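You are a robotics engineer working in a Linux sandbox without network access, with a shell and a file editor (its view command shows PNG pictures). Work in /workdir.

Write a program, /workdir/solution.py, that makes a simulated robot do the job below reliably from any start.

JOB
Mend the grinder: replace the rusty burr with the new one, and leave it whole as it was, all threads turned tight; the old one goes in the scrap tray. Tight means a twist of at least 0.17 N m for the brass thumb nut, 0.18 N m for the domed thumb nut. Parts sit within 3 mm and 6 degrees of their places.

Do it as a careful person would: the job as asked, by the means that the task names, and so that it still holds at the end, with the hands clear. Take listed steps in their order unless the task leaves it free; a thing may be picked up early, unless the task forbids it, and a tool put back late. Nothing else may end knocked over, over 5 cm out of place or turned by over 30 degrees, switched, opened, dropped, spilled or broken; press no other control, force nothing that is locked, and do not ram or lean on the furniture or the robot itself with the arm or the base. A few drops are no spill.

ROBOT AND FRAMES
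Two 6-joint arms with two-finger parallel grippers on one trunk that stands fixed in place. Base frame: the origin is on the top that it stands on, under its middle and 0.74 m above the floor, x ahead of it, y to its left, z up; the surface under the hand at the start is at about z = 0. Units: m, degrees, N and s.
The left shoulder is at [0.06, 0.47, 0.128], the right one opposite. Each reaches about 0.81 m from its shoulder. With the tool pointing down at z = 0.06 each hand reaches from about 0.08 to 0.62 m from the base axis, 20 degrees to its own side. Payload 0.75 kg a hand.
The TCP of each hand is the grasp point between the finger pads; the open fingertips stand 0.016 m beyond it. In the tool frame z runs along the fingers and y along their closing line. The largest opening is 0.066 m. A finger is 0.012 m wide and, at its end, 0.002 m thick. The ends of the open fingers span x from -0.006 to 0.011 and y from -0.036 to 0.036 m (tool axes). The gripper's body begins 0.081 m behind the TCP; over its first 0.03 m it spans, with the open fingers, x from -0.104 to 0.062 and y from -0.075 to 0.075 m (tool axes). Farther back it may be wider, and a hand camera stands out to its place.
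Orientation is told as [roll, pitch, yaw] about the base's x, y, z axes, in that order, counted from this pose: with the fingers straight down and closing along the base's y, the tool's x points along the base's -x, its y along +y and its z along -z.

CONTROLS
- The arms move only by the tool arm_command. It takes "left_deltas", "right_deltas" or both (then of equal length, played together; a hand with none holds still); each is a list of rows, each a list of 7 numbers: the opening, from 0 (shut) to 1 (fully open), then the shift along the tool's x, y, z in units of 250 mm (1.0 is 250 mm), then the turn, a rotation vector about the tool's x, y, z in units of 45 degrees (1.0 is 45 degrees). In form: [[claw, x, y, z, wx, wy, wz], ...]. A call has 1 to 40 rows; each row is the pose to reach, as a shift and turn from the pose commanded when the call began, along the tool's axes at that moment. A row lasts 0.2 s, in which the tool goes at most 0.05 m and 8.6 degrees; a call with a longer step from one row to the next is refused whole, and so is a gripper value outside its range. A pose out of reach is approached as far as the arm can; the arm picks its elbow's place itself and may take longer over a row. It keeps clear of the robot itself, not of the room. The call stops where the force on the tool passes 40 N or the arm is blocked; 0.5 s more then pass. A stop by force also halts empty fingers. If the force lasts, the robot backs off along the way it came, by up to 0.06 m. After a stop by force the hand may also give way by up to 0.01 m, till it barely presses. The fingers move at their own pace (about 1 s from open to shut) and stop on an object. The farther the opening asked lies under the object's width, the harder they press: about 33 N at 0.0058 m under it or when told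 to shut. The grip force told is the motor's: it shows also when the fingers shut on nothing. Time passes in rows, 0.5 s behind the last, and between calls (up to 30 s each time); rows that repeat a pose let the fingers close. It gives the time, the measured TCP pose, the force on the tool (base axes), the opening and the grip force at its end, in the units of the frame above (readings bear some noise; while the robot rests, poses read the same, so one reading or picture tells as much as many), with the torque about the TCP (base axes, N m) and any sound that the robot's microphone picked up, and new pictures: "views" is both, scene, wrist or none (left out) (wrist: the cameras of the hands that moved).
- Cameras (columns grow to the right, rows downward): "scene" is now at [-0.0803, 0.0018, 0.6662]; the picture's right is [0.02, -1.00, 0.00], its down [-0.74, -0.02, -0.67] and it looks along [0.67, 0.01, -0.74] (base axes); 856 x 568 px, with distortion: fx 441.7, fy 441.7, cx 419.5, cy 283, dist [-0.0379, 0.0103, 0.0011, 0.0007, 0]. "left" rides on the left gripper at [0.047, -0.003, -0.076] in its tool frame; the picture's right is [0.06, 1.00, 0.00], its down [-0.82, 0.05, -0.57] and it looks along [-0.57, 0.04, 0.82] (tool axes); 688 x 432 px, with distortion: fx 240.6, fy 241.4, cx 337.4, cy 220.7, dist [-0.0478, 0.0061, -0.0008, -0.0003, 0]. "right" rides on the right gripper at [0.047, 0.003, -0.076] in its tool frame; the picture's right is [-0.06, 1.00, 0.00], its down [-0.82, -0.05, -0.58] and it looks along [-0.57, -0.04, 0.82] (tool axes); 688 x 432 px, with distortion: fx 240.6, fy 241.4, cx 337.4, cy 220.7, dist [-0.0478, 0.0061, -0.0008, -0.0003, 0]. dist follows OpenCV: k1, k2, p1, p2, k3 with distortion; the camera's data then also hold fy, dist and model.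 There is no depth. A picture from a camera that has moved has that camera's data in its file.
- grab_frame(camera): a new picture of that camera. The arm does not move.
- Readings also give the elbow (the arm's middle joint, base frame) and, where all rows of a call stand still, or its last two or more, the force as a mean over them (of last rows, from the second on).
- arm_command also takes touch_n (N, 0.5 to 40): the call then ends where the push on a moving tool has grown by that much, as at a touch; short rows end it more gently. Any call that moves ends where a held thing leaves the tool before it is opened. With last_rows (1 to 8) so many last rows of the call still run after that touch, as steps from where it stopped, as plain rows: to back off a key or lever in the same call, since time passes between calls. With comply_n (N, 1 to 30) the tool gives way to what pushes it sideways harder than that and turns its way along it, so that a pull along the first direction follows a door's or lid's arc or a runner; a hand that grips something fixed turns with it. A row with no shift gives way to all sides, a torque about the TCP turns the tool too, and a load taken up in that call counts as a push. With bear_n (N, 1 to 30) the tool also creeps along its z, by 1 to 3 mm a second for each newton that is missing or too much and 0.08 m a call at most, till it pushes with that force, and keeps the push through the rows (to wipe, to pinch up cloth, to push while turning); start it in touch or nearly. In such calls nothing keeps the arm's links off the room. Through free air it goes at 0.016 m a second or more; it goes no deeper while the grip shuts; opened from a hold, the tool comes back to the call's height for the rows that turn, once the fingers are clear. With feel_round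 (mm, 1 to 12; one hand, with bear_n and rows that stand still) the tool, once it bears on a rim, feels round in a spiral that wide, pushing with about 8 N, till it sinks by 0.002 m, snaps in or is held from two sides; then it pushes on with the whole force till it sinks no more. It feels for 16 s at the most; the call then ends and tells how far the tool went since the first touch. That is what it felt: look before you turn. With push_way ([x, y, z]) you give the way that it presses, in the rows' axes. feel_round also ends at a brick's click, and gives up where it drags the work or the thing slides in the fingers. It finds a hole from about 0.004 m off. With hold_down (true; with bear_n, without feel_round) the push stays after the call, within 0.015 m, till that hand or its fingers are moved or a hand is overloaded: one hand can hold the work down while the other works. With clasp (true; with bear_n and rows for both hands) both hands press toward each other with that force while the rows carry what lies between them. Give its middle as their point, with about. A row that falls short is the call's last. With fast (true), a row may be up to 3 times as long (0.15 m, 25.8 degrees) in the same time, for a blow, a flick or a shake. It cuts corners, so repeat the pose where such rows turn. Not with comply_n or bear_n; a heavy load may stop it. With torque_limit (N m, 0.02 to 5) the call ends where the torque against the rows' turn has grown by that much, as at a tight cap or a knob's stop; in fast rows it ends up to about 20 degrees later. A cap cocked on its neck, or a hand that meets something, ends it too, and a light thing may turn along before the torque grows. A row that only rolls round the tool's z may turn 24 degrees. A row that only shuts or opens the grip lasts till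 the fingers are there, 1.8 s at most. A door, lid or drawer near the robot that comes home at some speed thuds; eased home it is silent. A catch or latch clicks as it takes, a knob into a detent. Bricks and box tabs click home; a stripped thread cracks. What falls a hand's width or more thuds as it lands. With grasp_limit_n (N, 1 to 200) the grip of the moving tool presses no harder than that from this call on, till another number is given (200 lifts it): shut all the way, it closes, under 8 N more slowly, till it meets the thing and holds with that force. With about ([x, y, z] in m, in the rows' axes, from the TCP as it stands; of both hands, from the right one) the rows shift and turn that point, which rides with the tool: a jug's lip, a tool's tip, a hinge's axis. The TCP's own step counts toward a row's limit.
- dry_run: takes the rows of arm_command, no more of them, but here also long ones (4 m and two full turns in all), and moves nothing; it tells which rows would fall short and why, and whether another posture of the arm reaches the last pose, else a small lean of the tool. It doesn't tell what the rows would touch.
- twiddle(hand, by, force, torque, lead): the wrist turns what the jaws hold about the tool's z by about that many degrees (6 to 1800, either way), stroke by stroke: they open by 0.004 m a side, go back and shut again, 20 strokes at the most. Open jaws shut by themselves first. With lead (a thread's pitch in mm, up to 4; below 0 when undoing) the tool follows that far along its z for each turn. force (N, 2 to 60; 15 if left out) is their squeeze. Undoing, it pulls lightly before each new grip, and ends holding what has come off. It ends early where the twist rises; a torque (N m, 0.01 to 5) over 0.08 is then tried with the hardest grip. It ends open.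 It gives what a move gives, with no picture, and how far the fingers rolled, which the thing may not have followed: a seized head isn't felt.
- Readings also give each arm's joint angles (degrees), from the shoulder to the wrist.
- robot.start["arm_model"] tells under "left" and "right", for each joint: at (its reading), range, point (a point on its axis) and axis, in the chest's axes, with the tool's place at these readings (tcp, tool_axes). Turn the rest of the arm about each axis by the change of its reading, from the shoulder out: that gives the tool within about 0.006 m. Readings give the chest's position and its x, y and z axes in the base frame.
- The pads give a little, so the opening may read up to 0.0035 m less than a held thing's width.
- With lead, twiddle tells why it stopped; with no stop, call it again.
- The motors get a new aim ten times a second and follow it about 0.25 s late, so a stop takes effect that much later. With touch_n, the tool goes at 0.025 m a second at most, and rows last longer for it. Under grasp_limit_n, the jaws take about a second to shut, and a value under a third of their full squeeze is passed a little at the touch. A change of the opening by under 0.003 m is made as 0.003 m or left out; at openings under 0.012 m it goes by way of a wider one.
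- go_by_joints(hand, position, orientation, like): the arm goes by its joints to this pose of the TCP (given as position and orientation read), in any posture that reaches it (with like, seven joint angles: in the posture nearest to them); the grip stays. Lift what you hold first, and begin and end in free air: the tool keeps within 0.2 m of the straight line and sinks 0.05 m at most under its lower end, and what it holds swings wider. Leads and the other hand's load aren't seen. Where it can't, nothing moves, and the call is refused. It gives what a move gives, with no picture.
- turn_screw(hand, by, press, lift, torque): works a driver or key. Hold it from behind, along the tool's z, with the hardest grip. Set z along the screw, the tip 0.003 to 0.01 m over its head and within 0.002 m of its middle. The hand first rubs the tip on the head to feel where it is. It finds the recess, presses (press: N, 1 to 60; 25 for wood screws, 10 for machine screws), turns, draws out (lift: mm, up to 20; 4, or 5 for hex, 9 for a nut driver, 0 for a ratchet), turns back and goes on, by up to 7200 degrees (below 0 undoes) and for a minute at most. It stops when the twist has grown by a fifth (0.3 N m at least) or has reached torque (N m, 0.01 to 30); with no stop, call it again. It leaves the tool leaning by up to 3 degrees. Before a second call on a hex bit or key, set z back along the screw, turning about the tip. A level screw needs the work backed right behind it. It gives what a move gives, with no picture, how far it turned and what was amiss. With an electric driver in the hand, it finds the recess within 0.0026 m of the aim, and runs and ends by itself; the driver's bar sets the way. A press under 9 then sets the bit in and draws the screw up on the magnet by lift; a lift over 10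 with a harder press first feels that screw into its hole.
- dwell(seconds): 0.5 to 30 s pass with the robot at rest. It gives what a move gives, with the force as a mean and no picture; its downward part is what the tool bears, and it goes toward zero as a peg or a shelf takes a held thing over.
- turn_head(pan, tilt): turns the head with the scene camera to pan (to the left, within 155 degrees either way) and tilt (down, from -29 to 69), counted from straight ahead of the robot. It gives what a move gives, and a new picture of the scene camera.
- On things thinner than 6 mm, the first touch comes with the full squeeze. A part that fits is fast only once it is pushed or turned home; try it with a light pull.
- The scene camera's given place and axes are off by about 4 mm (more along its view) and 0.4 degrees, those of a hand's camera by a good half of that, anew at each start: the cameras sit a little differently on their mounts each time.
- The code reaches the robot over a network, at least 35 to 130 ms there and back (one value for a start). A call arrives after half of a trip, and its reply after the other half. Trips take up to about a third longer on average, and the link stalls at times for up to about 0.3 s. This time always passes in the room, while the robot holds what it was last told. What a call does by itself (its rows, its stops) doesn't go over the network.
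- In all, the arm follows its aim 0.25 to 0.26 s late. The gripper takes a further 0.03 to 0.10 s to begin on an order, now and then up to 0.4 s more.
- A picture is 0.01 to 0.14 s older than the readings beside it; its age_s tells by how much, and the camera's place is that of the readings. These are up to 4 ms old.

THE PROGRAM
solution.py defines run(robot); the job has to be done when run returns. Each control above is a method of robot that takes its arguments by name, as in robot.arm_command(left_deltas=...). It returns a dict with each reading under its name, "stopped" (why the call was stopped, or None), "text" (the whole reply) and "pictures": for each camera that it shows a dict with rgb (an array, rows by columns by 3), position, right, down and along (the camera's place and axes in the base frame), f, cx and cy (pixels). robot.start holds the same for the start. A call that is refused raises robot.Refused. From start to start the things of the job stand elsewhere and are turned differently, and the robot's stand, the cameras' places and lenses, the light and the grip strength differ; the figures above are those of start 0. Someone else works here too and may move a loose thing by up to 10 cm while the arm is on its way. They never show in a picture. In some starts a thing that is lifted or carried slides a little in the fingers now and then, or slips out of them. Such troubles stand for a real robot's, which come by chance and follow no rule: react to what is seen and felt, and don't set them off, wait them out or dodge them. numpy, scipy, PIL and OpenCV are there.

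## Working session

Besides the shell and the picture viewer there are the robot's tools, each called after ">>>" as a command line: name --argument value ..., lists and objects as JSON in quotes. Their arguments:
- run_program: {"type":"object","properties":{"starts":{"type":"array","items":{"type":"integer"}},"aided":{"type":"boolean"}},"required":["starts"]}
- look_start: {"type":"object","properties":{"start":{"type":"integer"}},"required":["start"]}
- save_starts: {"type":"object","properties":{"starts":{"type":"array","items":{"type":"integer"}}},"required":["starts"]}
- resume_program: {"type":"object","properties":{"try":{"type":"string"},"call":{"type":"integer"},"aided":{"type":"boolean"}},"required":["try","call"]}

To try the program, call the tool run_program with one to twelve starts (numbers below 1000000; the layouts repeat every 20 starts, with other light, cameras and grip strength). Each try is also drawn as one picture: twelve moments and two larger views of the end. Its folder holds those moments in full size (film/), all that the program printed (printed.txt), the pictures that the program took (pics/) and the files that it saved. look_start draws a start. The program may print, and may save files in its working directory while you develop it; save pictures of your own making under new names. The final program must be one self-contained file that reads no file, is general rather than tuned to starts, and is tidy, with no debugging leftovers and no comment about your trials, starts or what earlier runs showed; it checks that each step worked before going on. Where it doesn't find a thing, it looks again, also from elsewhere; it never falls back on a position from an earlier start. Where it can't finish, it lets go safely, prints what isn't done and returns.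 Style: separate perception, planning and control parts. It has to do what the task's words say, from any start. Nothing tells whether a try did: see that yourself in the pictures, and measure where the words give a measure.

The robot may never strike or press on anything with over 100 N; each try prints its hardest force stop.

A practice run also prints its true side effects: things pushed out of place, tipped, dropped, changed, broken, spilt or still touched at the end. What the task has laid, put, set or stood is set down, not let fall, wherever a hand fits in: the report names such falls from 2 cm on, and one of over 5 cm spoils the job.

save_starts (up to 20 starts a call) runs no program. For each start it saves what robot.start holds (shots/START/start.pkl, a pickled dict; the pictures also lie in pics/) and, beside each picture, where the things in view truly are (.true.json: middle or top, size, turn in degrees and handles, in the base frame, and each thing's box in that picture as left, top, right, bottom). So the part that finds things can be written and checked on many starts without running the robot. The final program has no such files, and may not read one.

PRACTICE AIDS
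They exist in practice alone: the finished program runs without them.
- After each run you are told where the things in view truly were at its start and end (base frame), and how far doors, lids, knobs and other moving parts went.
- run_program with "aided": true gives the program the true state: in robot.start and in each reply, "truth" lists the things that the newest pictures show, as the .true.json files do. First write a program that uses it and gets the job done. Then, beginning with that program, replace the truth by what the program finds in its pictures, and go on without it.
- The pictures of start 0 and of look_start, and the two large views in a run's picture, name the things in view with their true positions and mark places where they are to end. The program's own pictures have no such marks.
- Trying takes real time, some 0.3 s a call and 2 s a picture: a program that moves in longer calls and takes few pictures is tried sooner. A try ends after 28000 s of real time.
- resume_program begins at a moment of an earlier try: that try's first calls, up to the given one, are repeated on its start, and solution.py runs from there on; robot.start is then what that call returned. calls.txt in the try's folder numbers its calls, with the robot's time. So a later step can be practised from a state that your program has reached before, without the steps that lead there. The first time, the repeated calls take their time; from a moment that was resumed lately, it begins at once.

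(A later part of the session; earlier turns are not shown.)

```bash
cd /workdir/dev; cat p3a_chain.py p3b_plan.py p4_arm.py
```

```text
# ======================================================================================
# Planning
# ======================================================================================

class Chain:
    """The kinematics of one arm."""

    def __init__(self, reading, side):
        model = reading["arm_model"][side]
        chest = pose(reading["chest position"], nearest_axes(np.array(reading["chest axes"]).T))
        self.used = [i for i, axis in enumerate(model["axis"]) if np.linalg.norm(axis) > 0.5]
        self.zero = np.array(model["at"])[self.used]
        self.limits = np.array(model["range"])[self.used]
        self.points = carry(chest, np.array(model["point"])[self.used])
        self.axes = np.array(model["axis"])[self.used] @ chest[:3, :3].T
        self.axes /= np.linalg.norm(self.axes, axis=1)[:, None]
        self.shoulder = self.points[0, :2]
        self.tool = chest @ pose(model["tcp"], nearest_axes(np.array(model["tool_axes"]).T))

    def links(self, joints):
        """The tool's pose, a point on each joint's axis, and the axes."""
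        motion, points, axes = np.eye(4), [], []
        for point, axis, angle in zip(self.points, self.axes, joints - self.zero):
            points.append(carry(motion, point))
            axes.append(motion[:3, :3] @ axis)
            motion = motion @ pivot(point, axis * angle)
        return motion @ self.tool, np.array(points), np.array(axes)

    def tool_at(self, joints):
        return self.links(joints)[0]

    def forward(self, joints):
        """The tool's pose, and its step for one degree of each joint."""
        tool, points, axes = self.links(joints)
        return tool, np.vstack([np.radians(np.cross(axes, tool[:3, 3] - points)).T, axes.T])

    def blend(self, start, end, shares):
        """Joint angles along a way on which the tool's height and its distance from the shoulder change evenly."""
        def polar(tool):
            return np.array([np.linalg.norm(tool[:2, 3] - self.shoulder), tool[2, 3]])

        first, last = polar(self.tool_at(start)), polar(self.tool_at(end))
        for share in shares:
            joints = start + share * (end - start)
            tool, jacobian = self.forward(joints)
            outward, upward = first + share * (last - first) - polar(tool)
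            miss = np.r_[outward * (tool[:2, 3] - self.shoulder) / polar(tool)[0], upward, 0, 0, 0]
            yield joints + self.step(jacobian, miss)

    @staticmethod
    def step(jacobian, miss):
        """The change of the joints that makes up a small miss of the tool."""
        scale = np.array([200.0] * 3 + [1.0] * 3)
        jacobian = jacobian * scale[:, None]
        return np.linalg.solve(jacobian.T @ jacobian + 1e-4 * np.eye(6), jacobian.T @ (miss * scale))

    def solve(self, target, joints):
        """Joint angles near the given ones that reach the target, or None."""
        joints = np.array(joints, float)
        for _ in range(20):
            tool, jacobian = self.forward(joints)
            miss = difference(target, tool)
            if np.abs(miss[:3]).max() < 2.5e-5 and np.abs(miss[3:]).max() < 0.005:
                return joints
            step = self.step(jacobian, miss)
            joints += step * min(1.0, 30 / np.abs(step).max())
            joints[2] = max(joints[2], self.limits[2, 0] + 4)
        return None


PAD = np.array([0.0, 0.0, 0.010])
FINGERTIPS = np.array([[0.008, 0.0, 0.016], [-0.002, 0.0, 0.016]])
HOVER = 0.045
STEEP_LEANS = (48, -38, 38, -28, 25, -15, 0)


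@lru_cache(maxsize=None)
def hand_shape(opening):
    """The fingers and, with some margin, the gripper's body and the wrist, in the tool frame."""
    return Shape([*[Lump(hull) for hull in Fingers(opening).hulls],
                  block(0.03, opening / 2 + 0.035, (-0.081, -0.056)), block((0.03, 0.066), 0.025, (-0.09, -0.062)),
                  block((-0.107, 0.065), 0.079, (-0.14, -0.077)), lathe([(0.05, -0.25), (0.05, -0.14)], sides=8)])


def grasp_for(kind, yaw, lean=0.0):
    """The tool's pose in the frame of an upright part that it grips."""
    axes = tool_axes(yaw, lean)
    drop = -((FINGERTIPS - PAD) @ axes[2]).min()
    return pose((kind.tip + drop) * UP - axes @ PAD, axes)


def grip_frame(thing):
    """The frame from which grasps are counted: a part that stands about upright is gripped as if it stood level."""
    return thing.frame if tilt_of(thing.frame) > 13 else levelled(thing.frame)


@dataclass
class Grasp:
    """Which arm grips a part, the tool's pose in the part's frame, and the part's width there."""
    arm: object
    frame: np.ndarray
    girth: float

    def tool(self, thing):
        return grip_frame(thing) @ self.frame


@dataclass
class Turning:
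    """How a hand turns a nut: between two yaws, sweep apart, of which first is the anticlockwise one."""
    first: float
    sweep: float
    strain: float

    def used(self, yaw):
        """How far a hand at this yaw has got along the clockwise stroke."""
        return wrap(self.first - self.sweep / 2 - yaw) + self.sweep / 2


class Planner:
    """Chooses arms, grips, places and ways. Goals are "seat", "tray", "aside" and "between" (the arms)."""

    def __init__(self, world, arms):
        self.world, self.arms = world, arms

    def next_step(self):
        """The part to move next and its goal, or None when the job is done."""
        world = self.world
        strays = [thing for thing in world.things if thing.frame is not None and thing.raised and not thing.seated]
        stripping = not world.old_burr.placed or any(thing.buried for thing in world.things)
        steps = [(thing, "aside") for thing in strays + [thing for thing in world.stack if thing.seated and stripping]]
        steps += [(thing, "tray" if thing is world.old_burr else "seat")
                  for thing in (world.old_burr, world.new_burr, *reversed(world.stack)) if not thing.placed]
        return steps[0] if steps else None

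    def joints_for(self, arm, tool):
        """True joint angles for a pose of the tool, or None where it is out of easy reach."""
        way = tool[:2, 3] - arm.chain.shoulder
        if not 0.16 < np.linalg.norm(way) < 0.72:
            return None
        bearing, senses = np.degrees(np.arctan2(way[1], way[0])), np.sign(arm.chain.axes[:, 2])
        roll = wrap(yaw_of(tool[:3, :3] @ TOOL_DOWN) - bearing)
        joints = arm.chain.solve(tool, [senses[0] * bearing, 20, 70, 0, 85, senses[5] * roll])
        if joints is None:
            return None
        joints[5] = wrap(joints[5])
        read, limits = joints - arm.offsets, arm.chain.limits
        within = (read > limits[:, 0] + [8, 8, 14, 8, 8, 6]).all() and (read < limits[:, 1] - 6).all()
        return joints if within and abs(joints[3]) < 75 and joints[4] > 20 else None

    def gap(self, arm, joints, opening, cloud, load=None):
        """The least room round the hand, the forearm and a load (shape, pose in the tool frame)."""
        tool, points, _ = arm.chain.links(joints)
        gaps = []
        for shape, frame in [(hand_shape(round(opening, 3)), tool)] + ([(load[0], tool @ load[1])] if load else []):
            corners = carry(frame, shape.corners)
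            gaps += [shape.clearance(carry(inverse(frame), cloud)).min(),
                     (corners[:, 2] - self.world.level(corners, -0.004)).min()]
        elbow, forearm = points[2], points[4] - points[2]
        high = cloud[cloud[:, 2] > min(elbow[2], points[4, 2]) - 0.08] - elbow
        along = np.clip(high @ forearm / (forearm @ forearm), 0, 1)
        return min(*gaps, np.linalg.norm(high - along[:, None] * forearm, axis=1).min(initial=1) - 0.045)

    def strain(self, arm, tool, lift, opening, cloud, load=None):
        """How awkward it is to stand at a pose and rise from it; infinite where that cannot be done."""
        tips = carry(tool, FINGERTIPS)
        tool = shifted(tool, max(0.002 if load else 0.0, (self.world.level(tips) + 0.002 - tips[:, 2]).max()) * UP)
        low = self.joints_for(arm, tool)
        high = None if low is None else self.joints_for(arm, shifted(tool, lift * UP))
        if high is None or any(self.gap(arm, joints, opening, cloud, load) < 0.0005 for joints in (low, (low + high) / 2)):
            return np.inf
        beside = carry(inverse(tool), cloud[cloud[:, 2] > tool[2, 3] - 0.012])
        crowding = max(0.0, 0.015 - hand_shape(round(opening + 0.02, 3)).clearance(beside).min())
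        return 0.05 * abs(low[5]) + 0.1 * abs(low[3]) + max(0.0, 40 - high[2]) + 1000 * crowding

    def turning(self, arm, thing):
        """The widest stroke with which an arm can turn a nut on its thread, or None."""
        kind, seat, cloud = thing.kind, self.world.seat(thing), self.world.cloud(thing)
        cloud = cloud[cloud[:, 2] > seat[2, 3] + 0.004]
        tool = upright(*seat[:3, 3]) @ grasp_for(kind, 0)
        low = self.joints_for(arm, tool)
        high = self.joints_for(arm, shifted(tool, kind.clear * UP))
        if low is None or high is None:
            return None
        rolls, sense = np.arange(-160, 161, 5), np.sign(arm.chain.axes[5, 2])
        free = [self.gap(arm, np.r_[low[:5], sense * roll], kind.opening, cloud) > 0.002 for roll in rolls]
        for count in range(37, 8, -1):
            middles = [(rolls[i] + rolls[i + count - 1]) / 2 for i in range(len(rolls) - count + 1)
                       if all(free[i:i + count])]
            if middles:
                sweep = 5.0 * (count - 1)
                return Turning(min(middles, key=abs) + sweep / 2 - sense * low[5], sweep, max(0.0, 40 - high[2]))
        return None

    def parking(self, arm, thing, between=False, reserve=True):
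        """Free poses on the board for a part, the handiest first."""
        world, kind = self.world, thing.kind
        taken = [carry(frame, shape.cloud) for shape, frame in world.solids(thing) + world.fixtures]
        if reserve and world.hopper.seated and thing is not world.hopper:
            for other in self.arms:
                taken += [carry(frame, HOPPER.cloud) for _, frame in self.parking(other, world.hopper, reserve=False)[:1]]
        if world.new_burr.frame is not None and thing is not world.new_burr:
            taken.append(carry(world.new_burr.frame, circle(0.032, 0, 24)[:, :3]))
        taken += [carry(frame, shape.cloud) for shape, frame in world.shunned]
        taken = cKDTree(np.vstack(taken)[:, :2])
        footprint = kind.shape.cloud[::len(kind.shape.cloud) // 100 + 1]
        spots = world.floor_spots(0.02)
        reach = [np.linalg.norm(spots[:, :2] - other.chain.shoulder, axis=1) for other in (self.arms if between else [arm])]
        handy = (np.max(reach, 0) < 0.56) & (np.min(reach, 0) > 0.2) & (spots[:, 0] > 0.1) & (np.abs(spots[:, 1]) < 0.56)
        spots, reach = spots[handy], np.max(reach, 0)[handy]
        options = []
        for heading in headings(360, 90) if kind is CRANK_KIND else [np.eye(4)]:
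            axes = world.body[:3, :3] @ heading[:3, :3]
            points = spots[:, None] + footprint @ axes.T
            room = taken.query(points[..., :2])[0].min(1, initial=1)
            on_board = world.on_board(points, 0.004 if kind is HOPPER_KIND else 0.02).all(1)
            cost = np.linalg.norm(spots[:, :2] - world.seat(thing)[:2, 3], axis=1) + 8 * np.clip(0.04 - room, 0, 1)
            cost += 0.03 * abs(wrap(yaw_of(heading))) / 90 + 2 * np.clip(reach - 0.44, 0, 1) + 0.2 * ~on_board
            fits = (on_board | ~world.on_board(points, -0.025).any(1)) & (room > 0.012)
            options += [(100 * price, pose(spot, axes)) for price, spot in zip(cost[fits], spots[fits])]
        return sorted(options, key=lambda option: option[0])

    @staticmethod
    def ways_to_stand(kind, held, place):
        """Poses for a part on a place, with their prices: upright, or as near to that as the hand can lean."""
        if tilt_of(TOOL_DOWN @ held[:3, :3]) < 36:
            return [(0, place)] if kind.yaws else [(0, place @ heading) for heading in headings(360, 15)]
        leans = sorted(STEEP_LEANS, key=lambda lean: tilt_of(tool_axes(0, lean) @ held[:3, :3]))[:2]
        middle = np.r_[carry(place, kind.shape.middle)[:2], place[2, 3]]
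        rests = [kind.resting(tool_axes(yaw, lean) @ held[:3, :3]) for lean in leans for yaw in range(0, 360, 30)]
        return [(3 * tilt_of(rest), shifted(rest, middle)) for rest in rests]

    def plan_put(self, arm, thing, held, goal):
        """The pose to give a part that lies in the tool as held, with its strain; None where there is none."""
        kind, world, cloud = thing.kind, self.world, self.world.cloud(thing)
        if goal == "seat" and tilt_of(TOOL_DOWN @ held[:3, :3]) > (6 if kind.thread else 36):
            return None
        if goal == "seat" and kind.thread:
            turning = self.turning(arm, thing)
            if turning is None:
                return None
            return turning.strain, pose(world.seat(thing)[:3, 3], tool_axes(turning.first) @ held[:3, :3])
        if goal == "seat":
            places, lift, load = [(0, world.seat(thing))], kind.clear, None
        elif goal == "tray":
            places, lift, load = [(0, upright(*world.tray[:2, 3], TRAY_FLOOR))], HOVER, None
        else:
            places, lift, load = self.parking(arm, thing, goal == "between")[:100], HOVER, (kind.shape, held)
        options = [(price + extra, frame) for price, place in places
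                   for extra, frame in self.ways_to_stand(kind, held, place)]
        best = None
        for price, frame in sorted(options, key=lambda option: option[0]):
            if best is not None and best[0] < price + 2:
                break
            strain = price + self.strain(arm, frame @ inverse(held), lift, kind.opening, cloud, load)
            if strain < (np.inf if best is None else best[0]):
                best = strain, frame
        return best

    def plan_knob(self, busy_arm):
        """The arm and the pose of its tool in which shutting the fingers centres the crank's knob, or None."""
        place = self.world.seat(self.world.crank) @ pose((*KNOB[:2], 0))
        cloud = self.world.cloud()
        options = [(abs(lean) + (0 if arm is busy_arm else 15)
                    + self.strain(arm, tool, KNOB_KIND.clear, FULL_OPENING, cloud), arm, tool)
                   for arm in self.arms for lean in (0, 10, 20, 30, -10, -20)
                   for tool in (place @ grasp_for(KNOB_KIND, yaw, lean) for yaw in (90, -90))]
        strain, arm, tool = min(options, key=lambda option: option[0])
        return (arm, tool) if np.isfinite(strain) else None

    def grips(self, arm, thing, lean):
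        """The grasps with which an arm can take a standing part, with their strains, the easiest first."""
        kind, cloud = thing.kind, self.world.cloud(thing)
        if thing.seated and kind.thread:
            turning = None if lean else self.turning(arm, thing)
            if turning is None:
                return []
            return [(turning.strain, Grasp(arm, grasp_for(kind, turning.first - yaw_of(thing.frame)), kind.girth))]
        grasps = [Grasp(arm, grasp_for(kind, yaw, lean), kind.girth) for yaw in kind.yaws or range(0, 360, 15)]
        lift = kind.clear if thing.seated else HOVER
        options = [(self.strain(arm, grasp.tool(thing), lift, kind.opening, cloud), grasp) for grasp in grasps]
        options = sorted((option for option in options if np.isfinite(option[0])), key=lambda option: option[0])
        return options if kind.yaws else options[:1]

    def plan_take(self, thing, goal, busy_arm):
        """The grasp that brings a standing part to its goal in one go, or None."""
        best, least = None, np.inf
        for lean in (0, 10, -10, 20, -20, 30, -30):
            for arm in self.arms:
                price = abs(lean) + (0 if arm is busy_arm else 4)
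                for strain, grasp in self.grips(arm, thing, lean) if price < least else []:
                    put = self.plan_put(arm, thing, inverse(grasp.frame), goal) if price + strain < least else None
                    if put is not None and price + strain + put[0] < least:
                        best, least = grasp, price + strain + put[0]
        return best

    def plan_righting(self, thing):
        """The grasp of a fallen part from which it can be set down most nearly upright, or None."""
        cloud, axis, options = self.world.cloud(), thing.frame[:3, 2], []
        floor = carry(thing.frame, thing.kind.shape.corners)[:, 2].min()
        heading = np.degrees(np.arctan2(axis[1], axis[0]))
        yaws = heading + np.arange(0, 360, 30 if tilt_of(thing.frame) > 155 else 180)
        for (point, girth), arm, yaw, lean in product(thing.kind.handles, self.arms, yaws, STEEP_LEANS):
            axes = tool_axes(yaw, lean)
            tool = pose(carry(thing.frame, point) - axes @ PAD, axes)
            tool = shifted(tool, max(0.0, floor + 0.003 - carry(tool, FINGERTIPS)[:, 2].min()) * UP)
            grasp = Grasp(arm, inverse(thing.frame) @ tool, girth)
            strain = self.strain(arm, tool, HOVER, girth + FINGER_ROOM, cloud)
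            if np.isfinite(strain):
                options.append((strain + 3 * tilt_of(TOOL_DOWN @ grasp.frame[:3, :3].T), grasp))
        for _, grasp in sorted(options, key=lambda option: option[0])[:6]:
            if self.plan_put(grasp.arm, thing, inverse(grasp.frame), "aside") is not None:
                return grasp
        return None

    def lookouts(self, arm, point, distance, margin):
        """Poses of the tool from which its camera has a point in clear view, the easiest first."""
        cloud, solids, options = self.world.cloud(), self.world.solids(), []
        for lean, stretch in ((0, 1), (15, 1), (30, 1), (20, 1.2), (35, 1.2), (50, 1.3)):
            for yaw in range(0, 360, 30):
                axes = tool_axes(yaw, lean)
                eye = point - stretch * distance * axes @ turn([0, -18, 0]) @ UP
                tool = pose(eye - axes @ arm.mount[:3, 3], axes)
                joints = self.joints_for(arm, tool)
                if joints is not None and self.gap(arm, joints, FULL_OPENING, cloud) > margin:
                    hidden = hidden_by(solids, eye, point[None] + [0, 0, 0.01])[0]
                    strain = 0.1 * abs(joints[5]) + 0.5 * max(0, 40 - joints[2])
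                    options.append((lean + 100 * (stretch - 1) + strain + 60 * hidden, tool))
        return [tool for _, tool in sorted(options, key=lambda option: option[0])]

    def route(self, arm, tool, opening, load=None, margin=0.014):
        """Joint angles to pass on the shortest clear way to a pose of the tool."""
        start, end, cloud = arm.joints + arm.offsets, self.joints_for(arm, tool), self.world.cloud()
        if end is None:
            raise Trouble(f"the {arm.side} arm cannot reach {tool[:3, 3].round(3)}")
        ends = [(arm.chain.tool_at(joints)[:3, 3], self.gap(arm, joints, opening, cloud, load)) for joints in (start, end)]

        def raised(joints, z):
            """The pose of these joints at another height, drawn in toward the shoulder as far as it must be."""
            frame = arm.chain.tool_at(joints)
            inward = np.r_[arm.chain.shoulder - frame[:2, 3], 0]
            for share in (0, 0.04, 0.08, 0.15, 0.25):
                found = arm.chain.solve(shifted(frame, share * inward + (z - frame[2, 3]) * UP), joints)
                if found is not None and found[2] - arm.offsets[2] > arm.chain.limits[2, 0] + 12 and found[4] < 120:
                    return found
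            return joints

        def is_clear(a, b, growth):
            count = int(np.abs((b - a) * [1, 1, 1, 0.4, 0.4, 0.25]).max() / 1.2) + 2
            coarse_first = sorted(range(1, count), key=lambda index: -(index & -index))
            for joints in arm.chain.blend(a, b, np.array(coarse_first) / (count - 1)):
                position = arm.chain.tool_at(joints)[:3, 3]
                need = min(margin, *(room - 0.002 + growth * np.linalg.norm(position - point) for point, room in ends))
                if self.gap(arm, joints, opening, cloud, load) < need:
                    return False
            return True

        heights = [point[2] for point, _ in ends]
        ways = [[]]
        for z in np.r_[max(heights), np.arange(min(heights) + 0.015, 0.36, 0.025)]:
            ways += [[raised(start + share * (end - start), z)] for share in (0, 0.3, 0.5, 0.7, 1)]
            ways += [[raised(start + share * (end - start), z) for share in shares] for shares in ((0, 1), (0.2, 0.8))]

        def length(way):
            points = [arm.chain.tool_at(joints)[:3, 3] for joints in (start, *way, end)]
            return np.linalg.norm(np.diff(points, axis=0), axis=1).sum() + 0.02 * len(way)

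        ways.sort(key=length)
        for growth in (0.2, 0.05, 0.0):
            for way in ways:
                if all(is_clear(a, b, growth) for a, b in zip([start, *way], [*way, end])):
                    return [*way, end]
        raise Trouble(f"the {arm.side} arm has no clear way to {tool[:3, 3].round(3)}")


# ======================================================================================
# Control: the arms
# ======================================================================================

class Arm:
    """One arm. Its true pose is the read one, put right by joint offsets that are learnt from pictures.

    Friction holds each joint till its command leads it by some slack; the commands make up for that.
    """

    NEGLIGIBLE = np.array([0.03, 0.04, 0.04, 0.10, 0.10, 0.15])

    def __init__(self, rig, side):
        self.rig, self.side = rig, side
        self.chain = Chain(rig.reading, side)
        self.offsets, self.lead = np.zeros(6), np.zeros(6)
        self.update()
        self.opening = min(self.width, FULL_OPENING)
        self.mount = inverse(self.pose) @ View(rig.reading["pictures"][side]).frame

    def read(self, name):
        return self.rig.reading[self.side + "_" + name]

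    def update(self):
        """Takes the joint angles from the tool's read pose, which is given more finely than they are."""
        axes = Rotation.from_euler("xyz", self.read("orientation"), degrees=True).as_matrix() @ TOOL_DOWN
        coarse = np.array(self.read("joint angles"))[self.chain.used]
        fine = self.chain.solve(pose(self.read("position"), axes), coarse)
        self.joints = coarse if fine is None else fine

    @property
    def width(self):
        return self.read("grip_width")

    @property
    def pose(self):
        return self.chain.tool_at(self.joints + self.offsets)

    @property
    def yaw(self):
        return yaw_of(self.pose[:3, :3] @ TOOL_DOWN)

    def slack(self):
        """How far each joint's command must lead it; the shoulder's friction grows with the reach."""
        reach = np.linalg.norm(self.pose[:2, 3] - self.chain.shoulder)
        return np.array([0.11, 0.1 + 0.95 * reach, 0.32, 0.04, 0.12, 0.05])

    def send(self, steps, openings=None, **options):
        """Plays poses, given from the commanded one, as the rows of one call; gives why it stopped, if it did."""
        openings = [self.opening] * len(steps) if openings is None else openings
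        rows = [[float(value) for value in (opening / FULL_OPENING, *(step[:3, 3] / 0.25), *(turn_of(step) / 45))]
                for opening, step in zip(openings, steps)]
        self.opening, before = openings[-1], self.joints
        reply = self.rig.call("arm_command", **{self.side + "_deltas": rows}, **options)
        self.lead = np.zeros(6) if reply["stopped"] else self.lead + np.r_[(before - self.joints)[:5], 0]
        return reply["stopped"] or ("fell short of its aim" if "out of reach" in reply["text"] else None)

    def follow(self, path, touching=False):
        """Moves through true joint angles, a row each. In touch, what the joints fall short counts as a push."""
        before, slack = self.joints, self.slack()
        origin = inverse(self.chain.tool_at(before + self.lead))
        reached, way, steps = before, np.zeros(6), []
        for wanted in np.array(path) - self.offsets:
            moves = np.abs(wanted - reached) > self.NEGLIGIBLE
            way, reached = np.where(moves, np.sign(wanted - reached), way), np.where(moves, wanted, reached)
            command = wanted + way * slack
            steps.append(origin @ self.chain.tool_at(command))
        stopped = self.send(steps)
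        self.lead = command - self.joints
        if stopped:
            self.lead = np.zeros(6)
        elif not touching:
            went = way * (self.joints - before) > 0.1
            self.lead = np.where(went, way * slack, np.clip(self.lead, -slack, slack))
        return stopped

    def go(self, target, pace=0.012, touching=False):
        """Moves the tool along a straight line."""
        path = [self.joints + self.offsets]
        for frame in between(self.pose, target, pace):
            path.append(self.chain.solve(frame, path[-1]))
            if path[-1] is None:
                raise Trouble(f"the {self.side} arm cannot reach {target[:3, 3].round(3)}")
        return self.follow(path[1:], touching)

    def swing(self, end, pace=0.025):
        """Moves evenly in all joints to the given true angles, starting and stopping gently."""
        start = self.joints + self.offsets
        frames = [self.chain.tool_at(joints) for joints in self.chain.blend(start, end, np.linspace(0, 1, 9))]
        steps = np.array([difference(b, a) for a, b in zip(frames, frames[1:])])
        need = 8 * max(np.linalg.norm(steps[:, :3], axis=1).max() / pace, np.linalg.norm(steps[:, 3:], axis=1).max() / 5.5)
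        if need > 36:
            return self.swing(next(self.chain.blend(start, end, [0.5])), pace) or self.swing(end, pace)
        shares = np.cumsum([0.5, *np.ones(int(need)), 0.5])
        return self.follow(list(self.chain.blend(start, end, shares / shares[-1])))

    def settle(self, target, side=0.0008, height=0.002, angle=1.0, tries=4):
        """Closes in on a pose in free air; gives why it stopped, if it did."""
        stopped = None
        for _ in range(tries):
            miss = difference(target, self.pose)
            if stopped or np.hypot(*miss[:2]) < side and abs(miss[2]) < height and np.linalg.norm(miss[3:]) < angle:
                break
            stopped = self.go(target)
        return stopped

    def relax(self):
        """Takes the lead off the joints, so that the tool neither creeps nor pushes on what it touches."""
        if (np.abs(self.lead) > 0.3 * self.slack()).any():
            self.follow([self.joints + self.offsets])

    def set_opening(self, width):
        if width != self.opening:
            self.send([np.eye(4)], [width])

    def roll(self, keys, pace=23.5, **options):
        """Plays (opening, clockwise roll) keys in which the tool only turns about its own axis."""
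        steps, openings, previous = [], [], 0.0
        for opening, angle in keys:
            count = max(1, int(np.ceil(abs(angle - previous) / pace)))
            steps += [upright(0, 0, 0, previous + (angle - previous) * i / count) for i in range(1, count + 1)]
            openings += [opening] * count
            previous = angle
        return self.send(steps, openings, **options)

    def picture(self):
        """A picture of the hand's camera, posed by the arm, with what the fingers cover marked."""
        view = View(self.rig.grab(self.side))
        view.frame = self.mount
        covered = np.zeros(view.covered.shape, np.uint8)
        for hull in Fingers(self.width).hulls:
            cv2.fillConvexPoly(covered, cv2.convexHull(view.project(hull).astype(np.int32)), 1)
        view.covered = cv2.dilate(covered, np.ones((7, 7), np.uint8)) > 0
        view.frame = self.pose @ self.mount
        return view


class Rig:
    """The robot with its newest readings."""

    def __init__(self, robot):
        self.robot, self.reading = robot, dict(robot.start)
        self.arms = [Arm(self, side) for side in ("left", "right")]
        self.scene_shift = np.zeros(3)      # what the scene camera's given place is off by

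    def call(self, name, **arguments):
        try:
            reply = getattr(self.robot, name)(**arguments)
        except self.robot.Refused as refusal:
            raise Trouble(f"the robot refused a move: {refusal}") from refusal
        self.reading.update(reply)
        for arm in self.arms:
            arm.update()
        return reply

    def grab(self, camera):
        return self.robot.grab_frame(camera=camera)["pictures"][camera]

    def look(self, pan, tilt):
        view = View(self.call("turn_head", pan=pan, tilt=tilt)["pictures"]["scene"])
        view.frame = shifted(view.frame, self.scene_shift)
        return view
```

```bash
cd /workdir/dev; sed -n 1,360p p5_job.py
```

```text
# ======================================================================================
# Control: skills
# ======================================================================================

class Worker:
    """Finds, takes, carries, fits and turns parts, and checks each step."""

    TIGHT = 0.29        # twist, beyond that of free turning, to which nuts are tightened

    def __init__(self, robot):
        self.rig = Rig(robot)
        self.arms = self.rig.arms
        self.world = World([arm.chain.shoulder for arm in self.arms])
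        self.alignment = Alignment(self.world, self.arms)
        self.planner = Planner(self.world, self.arms)
        self.busy = None        # the arm that is away from its rest
        self.load = None        # the thing in its hand,
        self.held = None        # that thing's pose in the tool frame, and
        self.girth = 0.0        # its width between the pads
        self.relayed = None     # the thing that has just been put between the arms

    # ---- moving about ----

    @staticmethod
    def rest_pose(arm):
        return pose((*(arm.chain.shoulder + [0.2, 0]), 0.29), tool_axes(0))

    def travel(self, arm, tool, margin=0.014):
        """Takes a hand to a pose by a clear way, after sending the other one to its rest."""
        if self.busy is not arm:
            self.rest()
        self.busy = arm
        load = (self.load.kind.shape, self.held) if self.load else None
        for joints in self.planner.route(arm, tool, max(arm.opening, arm.width), load, margin):
            self.check(arm, arm.swing(joints, 0.025 if load else 0.032))

    def rest(self):
        if self.busy is not None:
            self.travel(self.busy, self.rest_pose(self.busy))
            self.busy = self.busy if self.load else None

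    def move(self, arm, tool, pace=0.012):
        self.check(arm, arm.go(tool, pace))

    def feel(self, arm, tool, touching=True):
        """A short move in which the load may meet something; tells whether that stopped the arm."""
        stopped = arm.go(tool, touching=touching)
        self.check_grip(arm, stopped)
        return bool(stopped)

    def check_grip(self, arm, stopped=None):
        if self.load and (abs(arm.width - self.girth) > 0.006 or "left the tool" in (stopped or "")):
            thing, self.load = self.load, None
            thing.lose(arm.pose @ self.held)
            raise Lost(f"the {thing.name} slipped out of the hand")

    def check(self, arm, stopped=None):
        """Raises if the load has left the hand or the move was cut short."""
        self.check_grip(arm, stopped)
        if stopped:
            raise Trouble(f"the {arm.side} arm {stopped}")

    # ---- looking ----

    def clear_view(self):
        for arm in self.arms:
            self.check(arm, arm.swing(self.planner.joints_for(arm, self.rest_pose(arm))))

    def survey(self):
        """Finds the grinder on its board, and aligns both arms and the scene camera to it."""
        world = self.world
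        if not any(world.take_in(view) for view in self.bench_views()):
            raise Trouble("the grinder was not found on its board")
        self.alignment.forget_body()
        seen = world.body
        for arm in reversed(self.arms):
            self.align(arm)
        shift = difference(world.body, seen)[:3]
        self.rig.scene_shift, world.board = self.rig.scene_shift + shift, shifted(world.board, shift)

    def bench_views(self, count=6):
        for pan, tilt in ((0, 56), (-24, 58), (24, 58), (0, 68), (-48, 54), (48, 54))[:count]:
            self.rest()
            yield self.rig.look(pan, tilt)

    def close_views(self, point, distance, count=1):
        """Pictures of a point from the hands' cameras, each from another side."""
        taken = []
        for arm in sorted(self.arms, key=lambda arm: distance_across(point, arm.chain.shoulder)):
            for tool in self.planner.lookouts(arm, point, distance, 0.02) if len(taken) < count else []:
                if len(taken) < count and all(np.linalg.norm(difference(tool, other)[3:]) > 70 for other in taken):
                    taken.append(tool)
                    self.travel(arm, tool)
                    arm.set_opening(FULL_OPENING)
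                    view = arm.picture()
                    if point[2] > RAISED and not self.fix(arm, view, wide=True):
                        raise Trouble("the grinder is not where it was")
                    yield view

    def align(self, arm):
        """Learns where an arm's camera sits and what its joints are off by."""
        target = carry(self.world.body, [0, 0, 0.11])
        for tool in self.planner.lookouts(arm, target, 0.23, 0.045)[:5]:
            self.travel(arm, tool, 0.045)
            arm.set_opening(FULL_OPENING)
            view = arm.picture()
            view.covered[:] = False
            mount = camera_mount(view, arm.mount, arm.width)
            if mount is not None:
                arm.mount = mount
                if self.fix(arm, arm.picture(), wide=True, tries=60):
                    return
        raise Trouble(f"the {arm.side} hand's camera does not find the grinder")

    def fix(self, arm, view, wide=False, tries=12):
        """Puts an arm's pose right by the grinder in its picture; tells whether that worked."""
        world, alignment = self.world, self.alignment
        unsure = [thing for thing in world.things if thing.seated and thing is not world.hopper]
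        hints = [(thing.kind.shape, thing.frame) for thing in unsure if thing.kind.thread]
        others = [(thing.kind.shape, thing.frame) for thing in unsure if not thing.kind.thread]
        if self.load:
            others.append((self.load.kind.shape, arm.pose @ self.held))

        def look(shoved):
            doubt = alignment.grown(arm, shoved)
            return see_tool(view, arm.pose, alignment.pose_doubt(arm, doubt), world.grinder(*unsure), hints, others,
                            tries if shoved else 1), doubt

        match, doubt = look(shoved=False)
        if (wide or match.share < 0.76) and self.load is not world.hopper:
            rival = look(shoved=True)
            if rival[0].worth() > 1.15 * match.worth():
                match, doubt = rival
        if match.share < 0.5 or match.count < 16:
            return False
        alignment.correct(arm, match, doubt)
        view.frame = arm.pose @ arm.mount
        return True

    def sight(self, arm, thing, wide=False):
        """Takes a picture of a resting part and puts its place right; tells whether it was there."""
        view, kind, solids = arm.picture(), thing.kind, self.world.solids(thing)
        pinned = thing.raised and self.fix(arm, view, wide) and thing.seated
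        if pinned:
            thing.frame = pose((*self.world.seat(thing)[:2, 3], thing.frame[2, 3]), thing.frame[:3, :3])
        tilt = 0.7 + 0.25 * min(tilt_of(thing.frame), 12)
        angle = [2, 1, 5] if kind is CRANK_KIND and not thing.fallen else leeway(kind, tilt, 3)
        searches = [([0.005, 0.005, 0.003] if wide else 0.002, 0.55 if pinned else 0.4)]
        for shift, least in [([0.0008, 0.0008, 0.002], 0.36)] * bool(pinned) + searches:
            match = see_part(view, kind.shape, thing.frame, shift, angle, solids, 10 if wide else 1)
            if match.share > least and match.count >= 12:
                thing.frame = match.frame
                return True
        return pinned and not kind.thread

    def sight_load(self, arm, view):
        """Puts right where the load lies in the hand: it may have slid, or swung about the closing line."""
        kind = self.load.kind
        expected, pads = arm.pose @ self.held, arm.pose @ pose(PAD)
        guesses = [(1 - 15 * abs(slide), shifted(expected, -slide * UP)) for slide in (0, -0.004, 0.004, 0.008, 0.012)]
        guesses += [(0.9, pivot(pads[:3, 3], swing * pads[:3, 1]) @ expected) for swing in (-12, -6, 6, 12)]
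        best, merit = None, 0.3
        for trust, guess in guesses:
            match = see_load(view, kind.shape, guess, pads, bool(kind.yaws), self.world.grinder())
            if trust * match.share > merit:
                best, merit = match, trust * match.share
        if best is not None:
            self.held = inverse(arm.pose) @ best.frame
        return best is not None

    # ---- searching ----

    def search_views(self, last):
        """Pictures, each with the middle and the radius of what to search in it, beginning at a last known pose."""
        points = carry(self.world.body, [(x, y, 0) for x, y in (
            (0.16, 0), (0.12, 0.2), (-0.08, 0.2), (-0.17, 0), (-0.08, -0.2), (0.12, -0.2), (0.02, -0.42), (0.02, 0.4))])
        for point in [] if last is None else [np.r_[last[:2, 3], BOARD_TOP]]:
            yield from ((view, point, 0.2) for view in self.close_views(point, 0.27))
        yield from ((view, self.world.body[:3, 3], 1.0) for view in self.bench_views(3))
        for point in [*points, carry(self.world.body, [0, 0, 0.09])]:
            yield from ((view, point, 0.17) for view in self.close_views(point, 0.24, 3 if point[2] > RAISED else 1))

    def suspects(self, thing):
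        """Points at which a lost part seems to lie: likely ones as they are seen, then the best of the others."""
        doubtful = []
        for view, near, within in self.search_views(thing.last):
            for merit, match in part_guesses(view, self.world, thing, near, within)[:2]:
                point = carry(match.frame, thing.kind.shape.middle)
                if merit > 0.82:
                    yield point
                elif merit > 0.68:
                    doubtful.append((merit, point))
        yield from (point for _, point in sorted(doubtful, key=lambda pair: -pair[0])[:5])

    def find(self, thing):
        """Looks for a part on its seat, round where it was lost, and all over the bench; tells whether it is found."""
        world, middle = self.world, thing.kind.shape.middle
        if thing.last is not None and distance_across(thing.last[:3, 3], world.seat(thing)[:3, 3]) < 0.03:
            for view in self.close_views(carry(world.seat(thing), middle), 0.18, 2):
                thing.frame = find_on_seat(view, world, thing)
                if thing.frame is not None:
                    thing.seated = True
                    return True
        checked = []
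        for point in self.suspects(thing):
            if all(np.linalg.norm(point - other) > 0.02 for other in checked):
                checked.append(point)
                for view in self.close_views(point, 0.14 + thing.kind.shape.radius, 2):
                    thing.frame = recognise(view, world, thing, point)
                    if thing.frame is not None:
                        return True
        return False

    def find_tray(self, views):
        self.world.tray = next((frame for frame in (find_tray(view, self.world) for view in views) if frame is not None), None)
        return self.world.tray is not None

    def find_all(self):
        """Finds whatever is lost, except what has fallen into the hopper while that is still on."""
        world = self.world
        if world.tray is None and not self.find_tray(self.bench_views()):
            raise Impasse("the scrap tray was not found")
        for thing in world.things:
            if thing.frame is None and not (thing.buried and world.hopper.seated):
                thing.buried = not self.find(thing)
                if thing.buried and not world.may_hide(thing):
                    raise Impasse(f"the {thing.name} was not found")
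                if thing is world.old_burr:
                    thing.placed = world.in_tray(thing)

    # ---- taking ----

    def approach(self, thing, grasp):
        """Brings the open fingers round a part, steering by the hand's camera."""
        arm = grasp.arm
        if self.busy is not arm:
            self.rest()
        arm.set_opening(grasp.girth + FINGER_ROOM)
        hover = min(thing.kind.clear, 0.06) if thing.seated else HOVER
        self.travel(arm, shifted(grasp.tool(thing), hover * UP))
        for height in (0.022, 0.0):
            self.insist(arm, thing, wide=height > 0)
            tool = grasp.tool(thing)
            arm.settle(shifted(tool, (arm.pose[2, 3] - tool[2, 3]) * UP), side=0.0025, angle=2)
            self.move(arm, shifted(tool, (height + 0.002) * UP), 0.008)
        self.sight(arm, thing)
        self.check(arm, arm.settle(grasp.tool(thing), side=0.001, height=0.0013))
        arm.relax()

    def insist(self, arm, thing, wide=False):
        """Sights a part, a second time if need be, or else gives it up as lost."""
        if not self.sight(arm, thing, wide) and not self.sight(arm, thing, wide=True):
            thing.lose(thing.frame)
            raise Lost(f"the {thing.name} is not where it should be")

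    def take(self, thing, grasp):
        """Grips a part, undoing it if it is a nut on its thread, and lifts it clear."""
        arm, kind, world = grasp.arm, thing.kind, self.world
        self.approach(thing, grasp)
        clear = world.seat(thing)[2, 3] + kind.clear if thing.seated else thing.frame[2, 3] + 0.022
        thing.placed = False
        if thing is world.dome and thing.seated:
            world.crank.frame = world.seat(world.crank) @ CRANK_SAG
        if thing.seated and kind.thread:
            self.unscrew(arm, thing)
        else:
            arm.set_opening(0.0)
            self.held = inverse(arm.pose) @ thing.frame
            if thing.seated and not any(self.comes_off(arm, 0.004, limit + kind.weight) for limit in (13, 20)):
                raise Trouble(f"the {thing.name} is stuck")
        self.load, self.girth, thing.frame, thing.seated = thing, grasp.girth, None, False
        self.check(arm)
        self.lift(arm, clear)
        self.sight_load(arm, arm.picture())
        self.lift(arm, clear)

    def comes_off(self, arm, step, limit):
        """Pulls at what the hand grips, step by step up to a limit of force; tells whether it rose."""
        start = arm.pose
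        for aim in step * np.arange(1, 6):
            stopped = arm.go(shifted(start, aim * UP), touching=True)
            rise = arm.pose[2, 3] - start[2, 3]
            if stopped or arm.read("wrist_force")[2] < -limit and rise < aim - 0.0008:
                break
            if rise > 0.004:
                return True
        arm.relax()
        return False

    def lift(self, arm, z):
        """Raises the load straight up till its underside is at z."""
        line = arm.pose
        for _ in range(8):
            rise = z - (arm.pose @ self.held)[2, 3]
            if rise < 0.003:
                return
            self.move(arm, pose((*line[:2, 3], arm.pose[2, 3] + min(rise, 0.03)), line[:3, :3]), 0.008)
            if arm.read("wrist_force")[2] < -14 - self.load.kind.weight:
                arm.relax()
                self.wiggle(arm)
        raise Trouble(f"the {self.load.name} does not come free")

    # ---- putting ----

    def tool_for(self, frame, height=0.0):
        """The pose of the tool that holds the load at a height over a pose."""
        return shifted(frame, height * UP) @ inverse(self.held)

    def height_over(self, arm, frame):
        return (arm.pose @ self.held)[2, 3] - frame[2, 3]

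    def lower(self, arm, frame, gate=None):
        """Lowers the load toward a pose till it bears on something."""
        aim, idle = self.height_over(arm, frame), 0
        while aim > -0.022 and idle < 4:
            before = self.height_over(arm, frame)
            wary = before < 0.016 or gate is not None and -0.024 < before - gate < 0.012
            step = 0.0025 if wary else 0.006
            touching = before < (gate or 0.004) + step
            aim = (min(aim, before) if touching else before) - step
            stopped = self.feel(arm, self.tool_for(frame, aim), touching)
            progress = (before - self.height_over(arm, frame)) / step
            idle = idle + 1 if progress < 0.25 else 0
            if stopped or arm.read("wrist_force")[2] + self.load.kind.weight > (7 if progress < 0.5 else 14):
                return

    def wiggle(self, arm):
        """Rocks the load a little to all sides; tells whether it sank."""
        centre = arm.pose
        for radius in (0.001, 0.002):
            for angle in np.radians(np.arange(0, 360, 90) + 45000 * radius):
                step = np.r_[radius * np.cos(angle), radius * np.sin(angle), -0.003, 0, 0, 2 * np.cos(angle)]
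                self.feel(arm, nudged(centre, step))
                if arm.pose[2, 3] < centre[2, 3] - 0.0018:
                    return True
        return False

    def release(self, arm, frame, seated=False):
        """Lets go of the load, which is then taken to be in that pose, and draws the hand up."""
        arm.relax()
        self.load.frame, self.load.seated, self.load = frame, seated, None
        arm.set_opening(self.girth + FINGER_ROOM)
        self.move(arm, shifted(arm.pose, 0.035 * UP))

    def hover(self, arm, goal, height=HOVER):
        """Carries the load to a height over its goal; gives the pose that it is to take there."""
        put = self.planner.plan_put(arm, self.load, self.held, goal)
        if put is None:
            raise Trouble(f"there is no way to put the {self.load.name} down")
        self.travel(arm, self.tool_for(put[1], height))
        return put[1]

    def set_down(self, arm, goal):
        """Stands the load on the board or in the tray."""
        thing, world = self.load, self.world
        frame = self.hover(arm, goal)
        self.sight_load(arm, arm.picture())
        if goal == "tray":
            if not self.find_tray(chain([self.rig.look(0, 56)], self.bench_views())):
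                raise Lost("the scrap tray is not where it was")
```

```bash
cd /workdir/dev; sed -n 361,700p p5_job.py
```

```text
            frame = self.hover(arm, goal)
        self.lower(arm, frame)
        height = self.height_over(arm, frame)
        if height > 0.013:
            world.shunned.append((thing.kind.shape, frame))
            raise Trouble(f"something is in the way of the {thing.name}")
        self.release(arm, upright(*(arm.pose @ self.held)[:2, 3], height + carry(frame, thing.kind.shape.corners)[:, 2].min(),
                                  yaw_of(arm.pose @ self.held)))
        self.insist(arm, thing, wide=True)
        thing.placed = goal == "tray" and world.in_tray(thing)

    def line_up(self, arm, frame, height, wide=False):
        """Holds the load over a pose on the grinder, by pictures that show both unless the load hides the grinder."""
        for attempt in range(4):
            view = arm.picture()
            hidden = self.load is self.world.hopper
            seen = (self.fix(arm, view, wide and attempt == 0) or hidden) & self.sight_load(arm, view)
            tool = self.tool_for(frame, height)
            miss = difference(tool, arm.pose)
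            if seen and np.hypot(*miss[:2]) < 0.001 and abs(miss[2]) < 0.004:
                return
            self.check(arm, arm.settle(tool, height=0.003))
        if not seen:
            raise Trouble(f"the {self.load.name} is not seen over its seat")

    def mount(self, arm):
        """Puts the load on its seat, and tightens it if it is a nut."""
        thing, kind = self.load, self.load.kind
        frame = self.hover(arm, "seat", kind.clear)
        self.line_up(arm, frame, kind.clear - 0.003, wide=True)
        if kind.clear - kind.gate > 0.02:
            self.move(arm, self.tool_for(frame, kind.gate + 0.018), 0.008)
            self.line_up(arm, frame, kind.gate + 0.012)
        self.sink(arm, frame)
        if kind.thread:
            self.screw(arm, thing)
        else:
            self.release(arm, frame @ CRANK_SAG if kind is CRANK_KIND else frame, seated=True)
        self.inspect(arm, thing)

    def sink(self, arm, frame):
        """Lowers the load along its shaft or stud; where it catches, eases it up and lines it up anew."""
        kind = self.load.kind
        for attempt in range(6):
            self.lower(arm, frame, kind.gate)
            view = arm.picture()
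            self.fix(arm, view)
            self.sight_load(arm, view)
            height = self.height_over(arm, frame)
            if height < kind.thread - 0.0045:
                raise Trouble(f"the {self.load.name} has missed its seat")
            if height < ((kind.thread + kind.gate) / 2 if kind.thread else 0.0035):
                return
            if attempt % 2 == 0 or not self.wiggle(arm):
                arm.relax()
                self.lift(arm, frame[2, 3] + height + 0.007)
                self.line_up(arm, frame, height + 0.005)
        raise Trouble(f"the {self.load.name} does not go onto its seat")

    def inspect(self, arm, thing):
        """Checks that a part sits on its seat, if need be from farther off."""
        seat = self.world.seat(thing)
        views = self.close_views(carry(seat, thing.kind.shape.middle), 0.18, 2)
        frames = chain([thing.frame] if self.sight(arm, thing) else [], (find_on_seat(view, self.world, thing) for view in views))
        for frame in frames:
            if frame is not None:
                thing.frame, thing.placed = frame, np.linalg.norm(difference(frame, seat)[:3]) < 0.0028
                if thing.placed and thing is self.world.hopper:
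                    thing.frame = upright(*frame[:2, 3], seat[2, 3], yaw_of(frame))
                if thing.placed:
                    return
        raise Trouble(f"the {thing.name} does not sit right")

    # ---- threads ----

    def centre(self, arm, thing, yaw, drop=0.0):
        """Looks at a nut between the open fingers and centres them on it; gives its height over its seat."""
        thing.frame = shifted(thing.frame, -drop * UP)
        self.insist(arm, thing)
        self.check(arm, arm.settle(upright(*thing.frame[:3, 3]) @ grasp_for(thing.kind, yaw), side=0.001))
        arm.relax()
        return thing.frame[2, 3] - self.world.seat(thing)[2, 3]

    @staticmethod
    def strokes(arm, kind, sweep, count, **options):
        """Grips, turns clockwise by sweep, lets go and turns back, count times."""
        wide = kind.opening
        return arm.roll([(0, 0), (0, sweep), (0, sweep), (wide, sweep), (wide, 0), (wide, 0)] * count, **options)

    def roll_to(self, arm, kind, turning, share):
        """Turns the open fingers to a share of the clockwise stroke."""
        angle = share * turning.sweep - turning.used(arm.yaw)
        if abs(angle) > 3:
            self.check(arm, arm.roll([(kind.opening, angle)] * 2))

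    @staticmethod
    def most_strokes(sweep):
        return 40 // (4 + 2 * int(np.ceil(sweep / 23.5)))

    def unscrew(self, arm, thing):
        """Turns a nut off its thread, pulling at it after each of the last strokes; ends with it in the grip."""
        kind, turning = thing.kind, self.turning(arm, thing)
        sweep, per_stroke = turning.sweep, turning.sweep / 360 * PITCH
        self.roll_to(arm, kind, turning, 1)
        turned, count = 0.0, 0
        while turned < 2 * kind.thread:
            height = max(turned, self.centre(arm, thing, turning.first - sweep, -count * per_stroke))
            count = min(self.most_strokes(sweep), int((kind.thread - 0.0005 - height) / per_stroke))
            if count > 0:
                self.check(arm, self.strokes(arm, kind, -sweep, count))
            else:
                count, self.held = 1, inverse(arm.pose) @ shifted(thing.frame, per_stroke * UP)
                self.check(arm, arm.roll([(0, 0), (0, -sweep), (0, -sweep)]))
                if self.comes_off(arm, 0.0018, 8):
                    return
                self.check(arm, arm.roll([(kind.opening, 0), (kind.opening, sweep), (kind.opening, sweep)]))
            turned += count * per_stroke
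        raise Trouble(f"the {thing.name} does not come off its thread")

    def turning(self, arm, thing):
        turning = self.planner.turning(arm, thing)
        if turning is None:
            raise Trouble(f"there is no room to turn the {thing.name}")
        return turning

    def screw(self, arm, thing):
        """Starts the held nut on its thread, runs it down and tightens it."""
        kind, turning = thing.kind, self.turning(arm, thing)
        sweep, wide = turning.sweep, kind.opening
        self.check(arm, arm.roll([(0, sweep), (0, sweep)]))
        arm.relax()
        thing.frame, thing.seated, self.load = upright(*(arm.pose @ self.held)[:3, 3]), True, None
        self.check(arm, arm.roll([(wide, 0), (wide, -sweep), (wide, -sweep)]))
        self.run_down(arm, thing, turning)
        for _ in range(3):
            if thing is self.world.dome and not self.crank_within(arm, turning, 1.5):
                self.straighten_crank()
                self.approach(thing, Grasp(arm, grasp_for(kind, turning.first - yaw_of(thing.frame)), kind.girth))
            self.tighten(arm, thing, turning)
            if thing is not self.world.dome or self.crank_within(arm, turning, 3.5):
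                return self.move(arm, shifted(arm.pose, 0.022 * UP))
            self.roll_to(arm, kind, turning, 1)
            self.check(arm, self.strokes(arm, kind, -sweep, 1))
            self.roll_to(arm, kind, turning, 0)
        raise Trouble("the crank does not stay straight")

    def run_down(self, arm, thing, turning):
        """Spins a nut down till it is about a turn from its seat."""
        per_stroke = turning.sweep / 360 * PITCH
        turned, count = per_stroke, 0
        while turned < 2 * thing.kind.thread:
            left = self.centre(arm, thing, turning.first, count * per_stroke)
            count = min(self.most_strokes(turning.sweep), int((left - 0.0012) / per_stroke))
            if count < 1:
                return
            self.check(arm, self.strokes(arm, thing.kind, turning.sweep, count))
            turned += count * per_stroke
        raise Trouble(f"the {thing.name} does not run down its thread")

    def tighten(self, arm, thing, turning):
        free = []
        for _ in range(8):
            for _ in range(1 if turning.sweep > 120 else 3):
                if self.snug(arm, thing.kind, turning, free):
                    return
            self.centre(arm, thing, turning.first)
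        raise Trouble(f"the {thing.name} does not get tight")

    def crank_within(self, arm, turning, limit):
        """Whether the crank, which has play on its square, is seen within so many degrees of its place."""
        crank, seat = self.world.crank, self.world.seat(self.world.crank)
        for share in (0, 0.5, 1):
            self.roll_to(arm, DOMED_KIND, turning, share)
            view = arm.picture()
            self.fix(arm, view)
            match = see_part(view, CRANK, seat, [0.0007, 0.0007, 0.0005], [1.5, 0.5, 5], self.world.solids(crank), 16)
            if match.share > 0.35 and match.count > 18:
                crank.frame = match.frame
                self.roll_to(arm, DOMED_KIND, turning, 0)
                return abs(wrap(yaw_of(match.frame) - yaw_of(seat))) < limit
        return False

    def straighten_crank(self):
        """Shuts the fingers on the crank's knob where it ought to be."""
        self.move(self.busy, shifted(self.busy.pose, 0.025 * UP))
        plan = self.planner.plan_knob(self.busy)
        if plan is None:
            raise Trouble("the crank's knob cannot be reached")
        arm, tool = plan
        self.travel(arm, shifted(tool, KNOB_KIND.clear * UP))
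        arm.set_opening(FULL_OPENING)
        self.fix(arm, arm.picture(), wide=True)
        self.move(arm, tool)
        self.fix(arm, arm.picture())
        arm.settle(tool, height=0.003)
        arm.set_opening(0.0)
        arm.set_opening(KNOB_KIND.opening)
        self.world.crank.frame = self.world.seat(self.world.crank)
        self.move(arm, shifted(tool, KNOB_KIND.clear * UP))

    def snug(self, arm, kind, turning, free):
        """One slow stroke that feels for the seat, and there tightens the nut; tells whether it is tight."""
        sweep, tight = turning.sweep, False
        if arm.roll([(0, 0), (0, sweep), (0, sweep)], pace=8, torque_limit=0.1):
            friction, twists = np.clip(np.median(free or [0.06]), 0.03, 0.15), [0, 0]
            while not tight and turning.used(arm.yaw) < sweep + 2:
                if len(twists) > 8 and max(twists[-3:]) < friction + 0.07:
                    break
                arm.roll([(0, 2.0)] * 3)
                twists.append(arm.read("ft_torque")[2])
                tight = np.mean(twists[-2:]) > friction + self.TIGHT
        else:
            free.append(arm.read("ft_torque")[2])
        arm.set_opening(kind.opening)
        if not tight:
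            self.roll_to(arm, kind, turning, 0)
        return tight

    # ---- whole steps ----

    def bring(self, thing, goal):
        """Brings a part to its goal, or first stands it up or puts it where the other arm reaches it."""
        if thing.fallen:
            goal, grasp = "aside", self.planner.plan_righting(thing)
        else:
            grasp = self.planner.plan_take(thing, goal, self.busy)
            if grasp is None and self.relayed is not thing:
                goal, grasp = "between", self.planner.plan_take(thing, "between", self.busy)
        self.relayed = thing if goal == "between" else None
        if grasp is None:
            raise Trouble(f"the {thing.name} cannot be reached")
        self.take(thing, grasp)
        if goal == "seat":
            self.mount(grasp.arm)
        else:
            self.set_down(grasp.arm, goal)

    def put_away(self, arm):
        """Sets the load aside or, where that cannot be done, lowers it onto whatever is under it."""
        thing, seat = self.load, self.world.seat(self.load)
        position = (arm.pose @ self.held)[:3, 3]
        try:
            threaded = distance_across(position, seat[:3, 3]) < 0.01
            self.lift(arm, seat[2, 3] + thing.kind.clear if threaded else position[2] + 0.015)
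            self.set_down(arm, "aside")
        except Trouble:
            if self.load:
                self.lower(arm, shifted(arm.pose @ self.held, -(arm.pose @ self.held)[2, 3] * UP))
                thing.lose(arm.pose @ self.held)
                self.release(arm, None)

    def withdraw(self):
        """Empties the working hand and draws it up."""
        arm = self.busy
        if self.load:
            self.put_away(arm)
        elif arm is not None:
            arm.relax()
            if arm.opening == 0:
                arm.set_opening(min(max(arm.width, 0.01) + FINGER_ROOM, FULL_OPENING))
            with suppress(Trouble):
                self.move(arm, shifted(arm.pose, 0.03 * UP))


# ======================================================================================
# The job
# ======================================================================================

MOST_STEPS, MOST_SETBACKS = 48, 14


def mend(worker):
    """Works step by step from what is known to be where, and takes up the work again after a setback."""
    setbacks, upset, unsure = 0, False, True
    worker.clear_view()
    for _ in range(MOST_STEPS):
        try:
            if upset:
                worker.withdraw()
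            if unsure:
                worker.survey()
            upset = unsure = False
            worker.find_all()
            step = worker.planner.next_step()
            if step is None:
                return
            worker.bring(*step)
        except Trouble as trouble:
            print(f"Setback: {trouble}")
            setbacks, upset, unsure = setbacks + 1, True, unsure or not isinstance(trouble, Lost)
            if setbacks > MOST_SETBACKS:
                break
    raise Impasse("too much went wrong")


def run(robot):
    worker = Worker(robot)
    try:
        mend(worker)
        print("The grinder has its new burr and is whole again; the rusty burr is in the scrap tray.")
    except Exception as error:
        undone = ", ".join(thing.name for thing in worker.world.things if not thing.placed)
        print(f"Not finished: {error}. Not in place: {undone}.")
        with suppress(Trouble):
            worker.withdraw()
    with suppress(Trouble):
        worker.rest()
```

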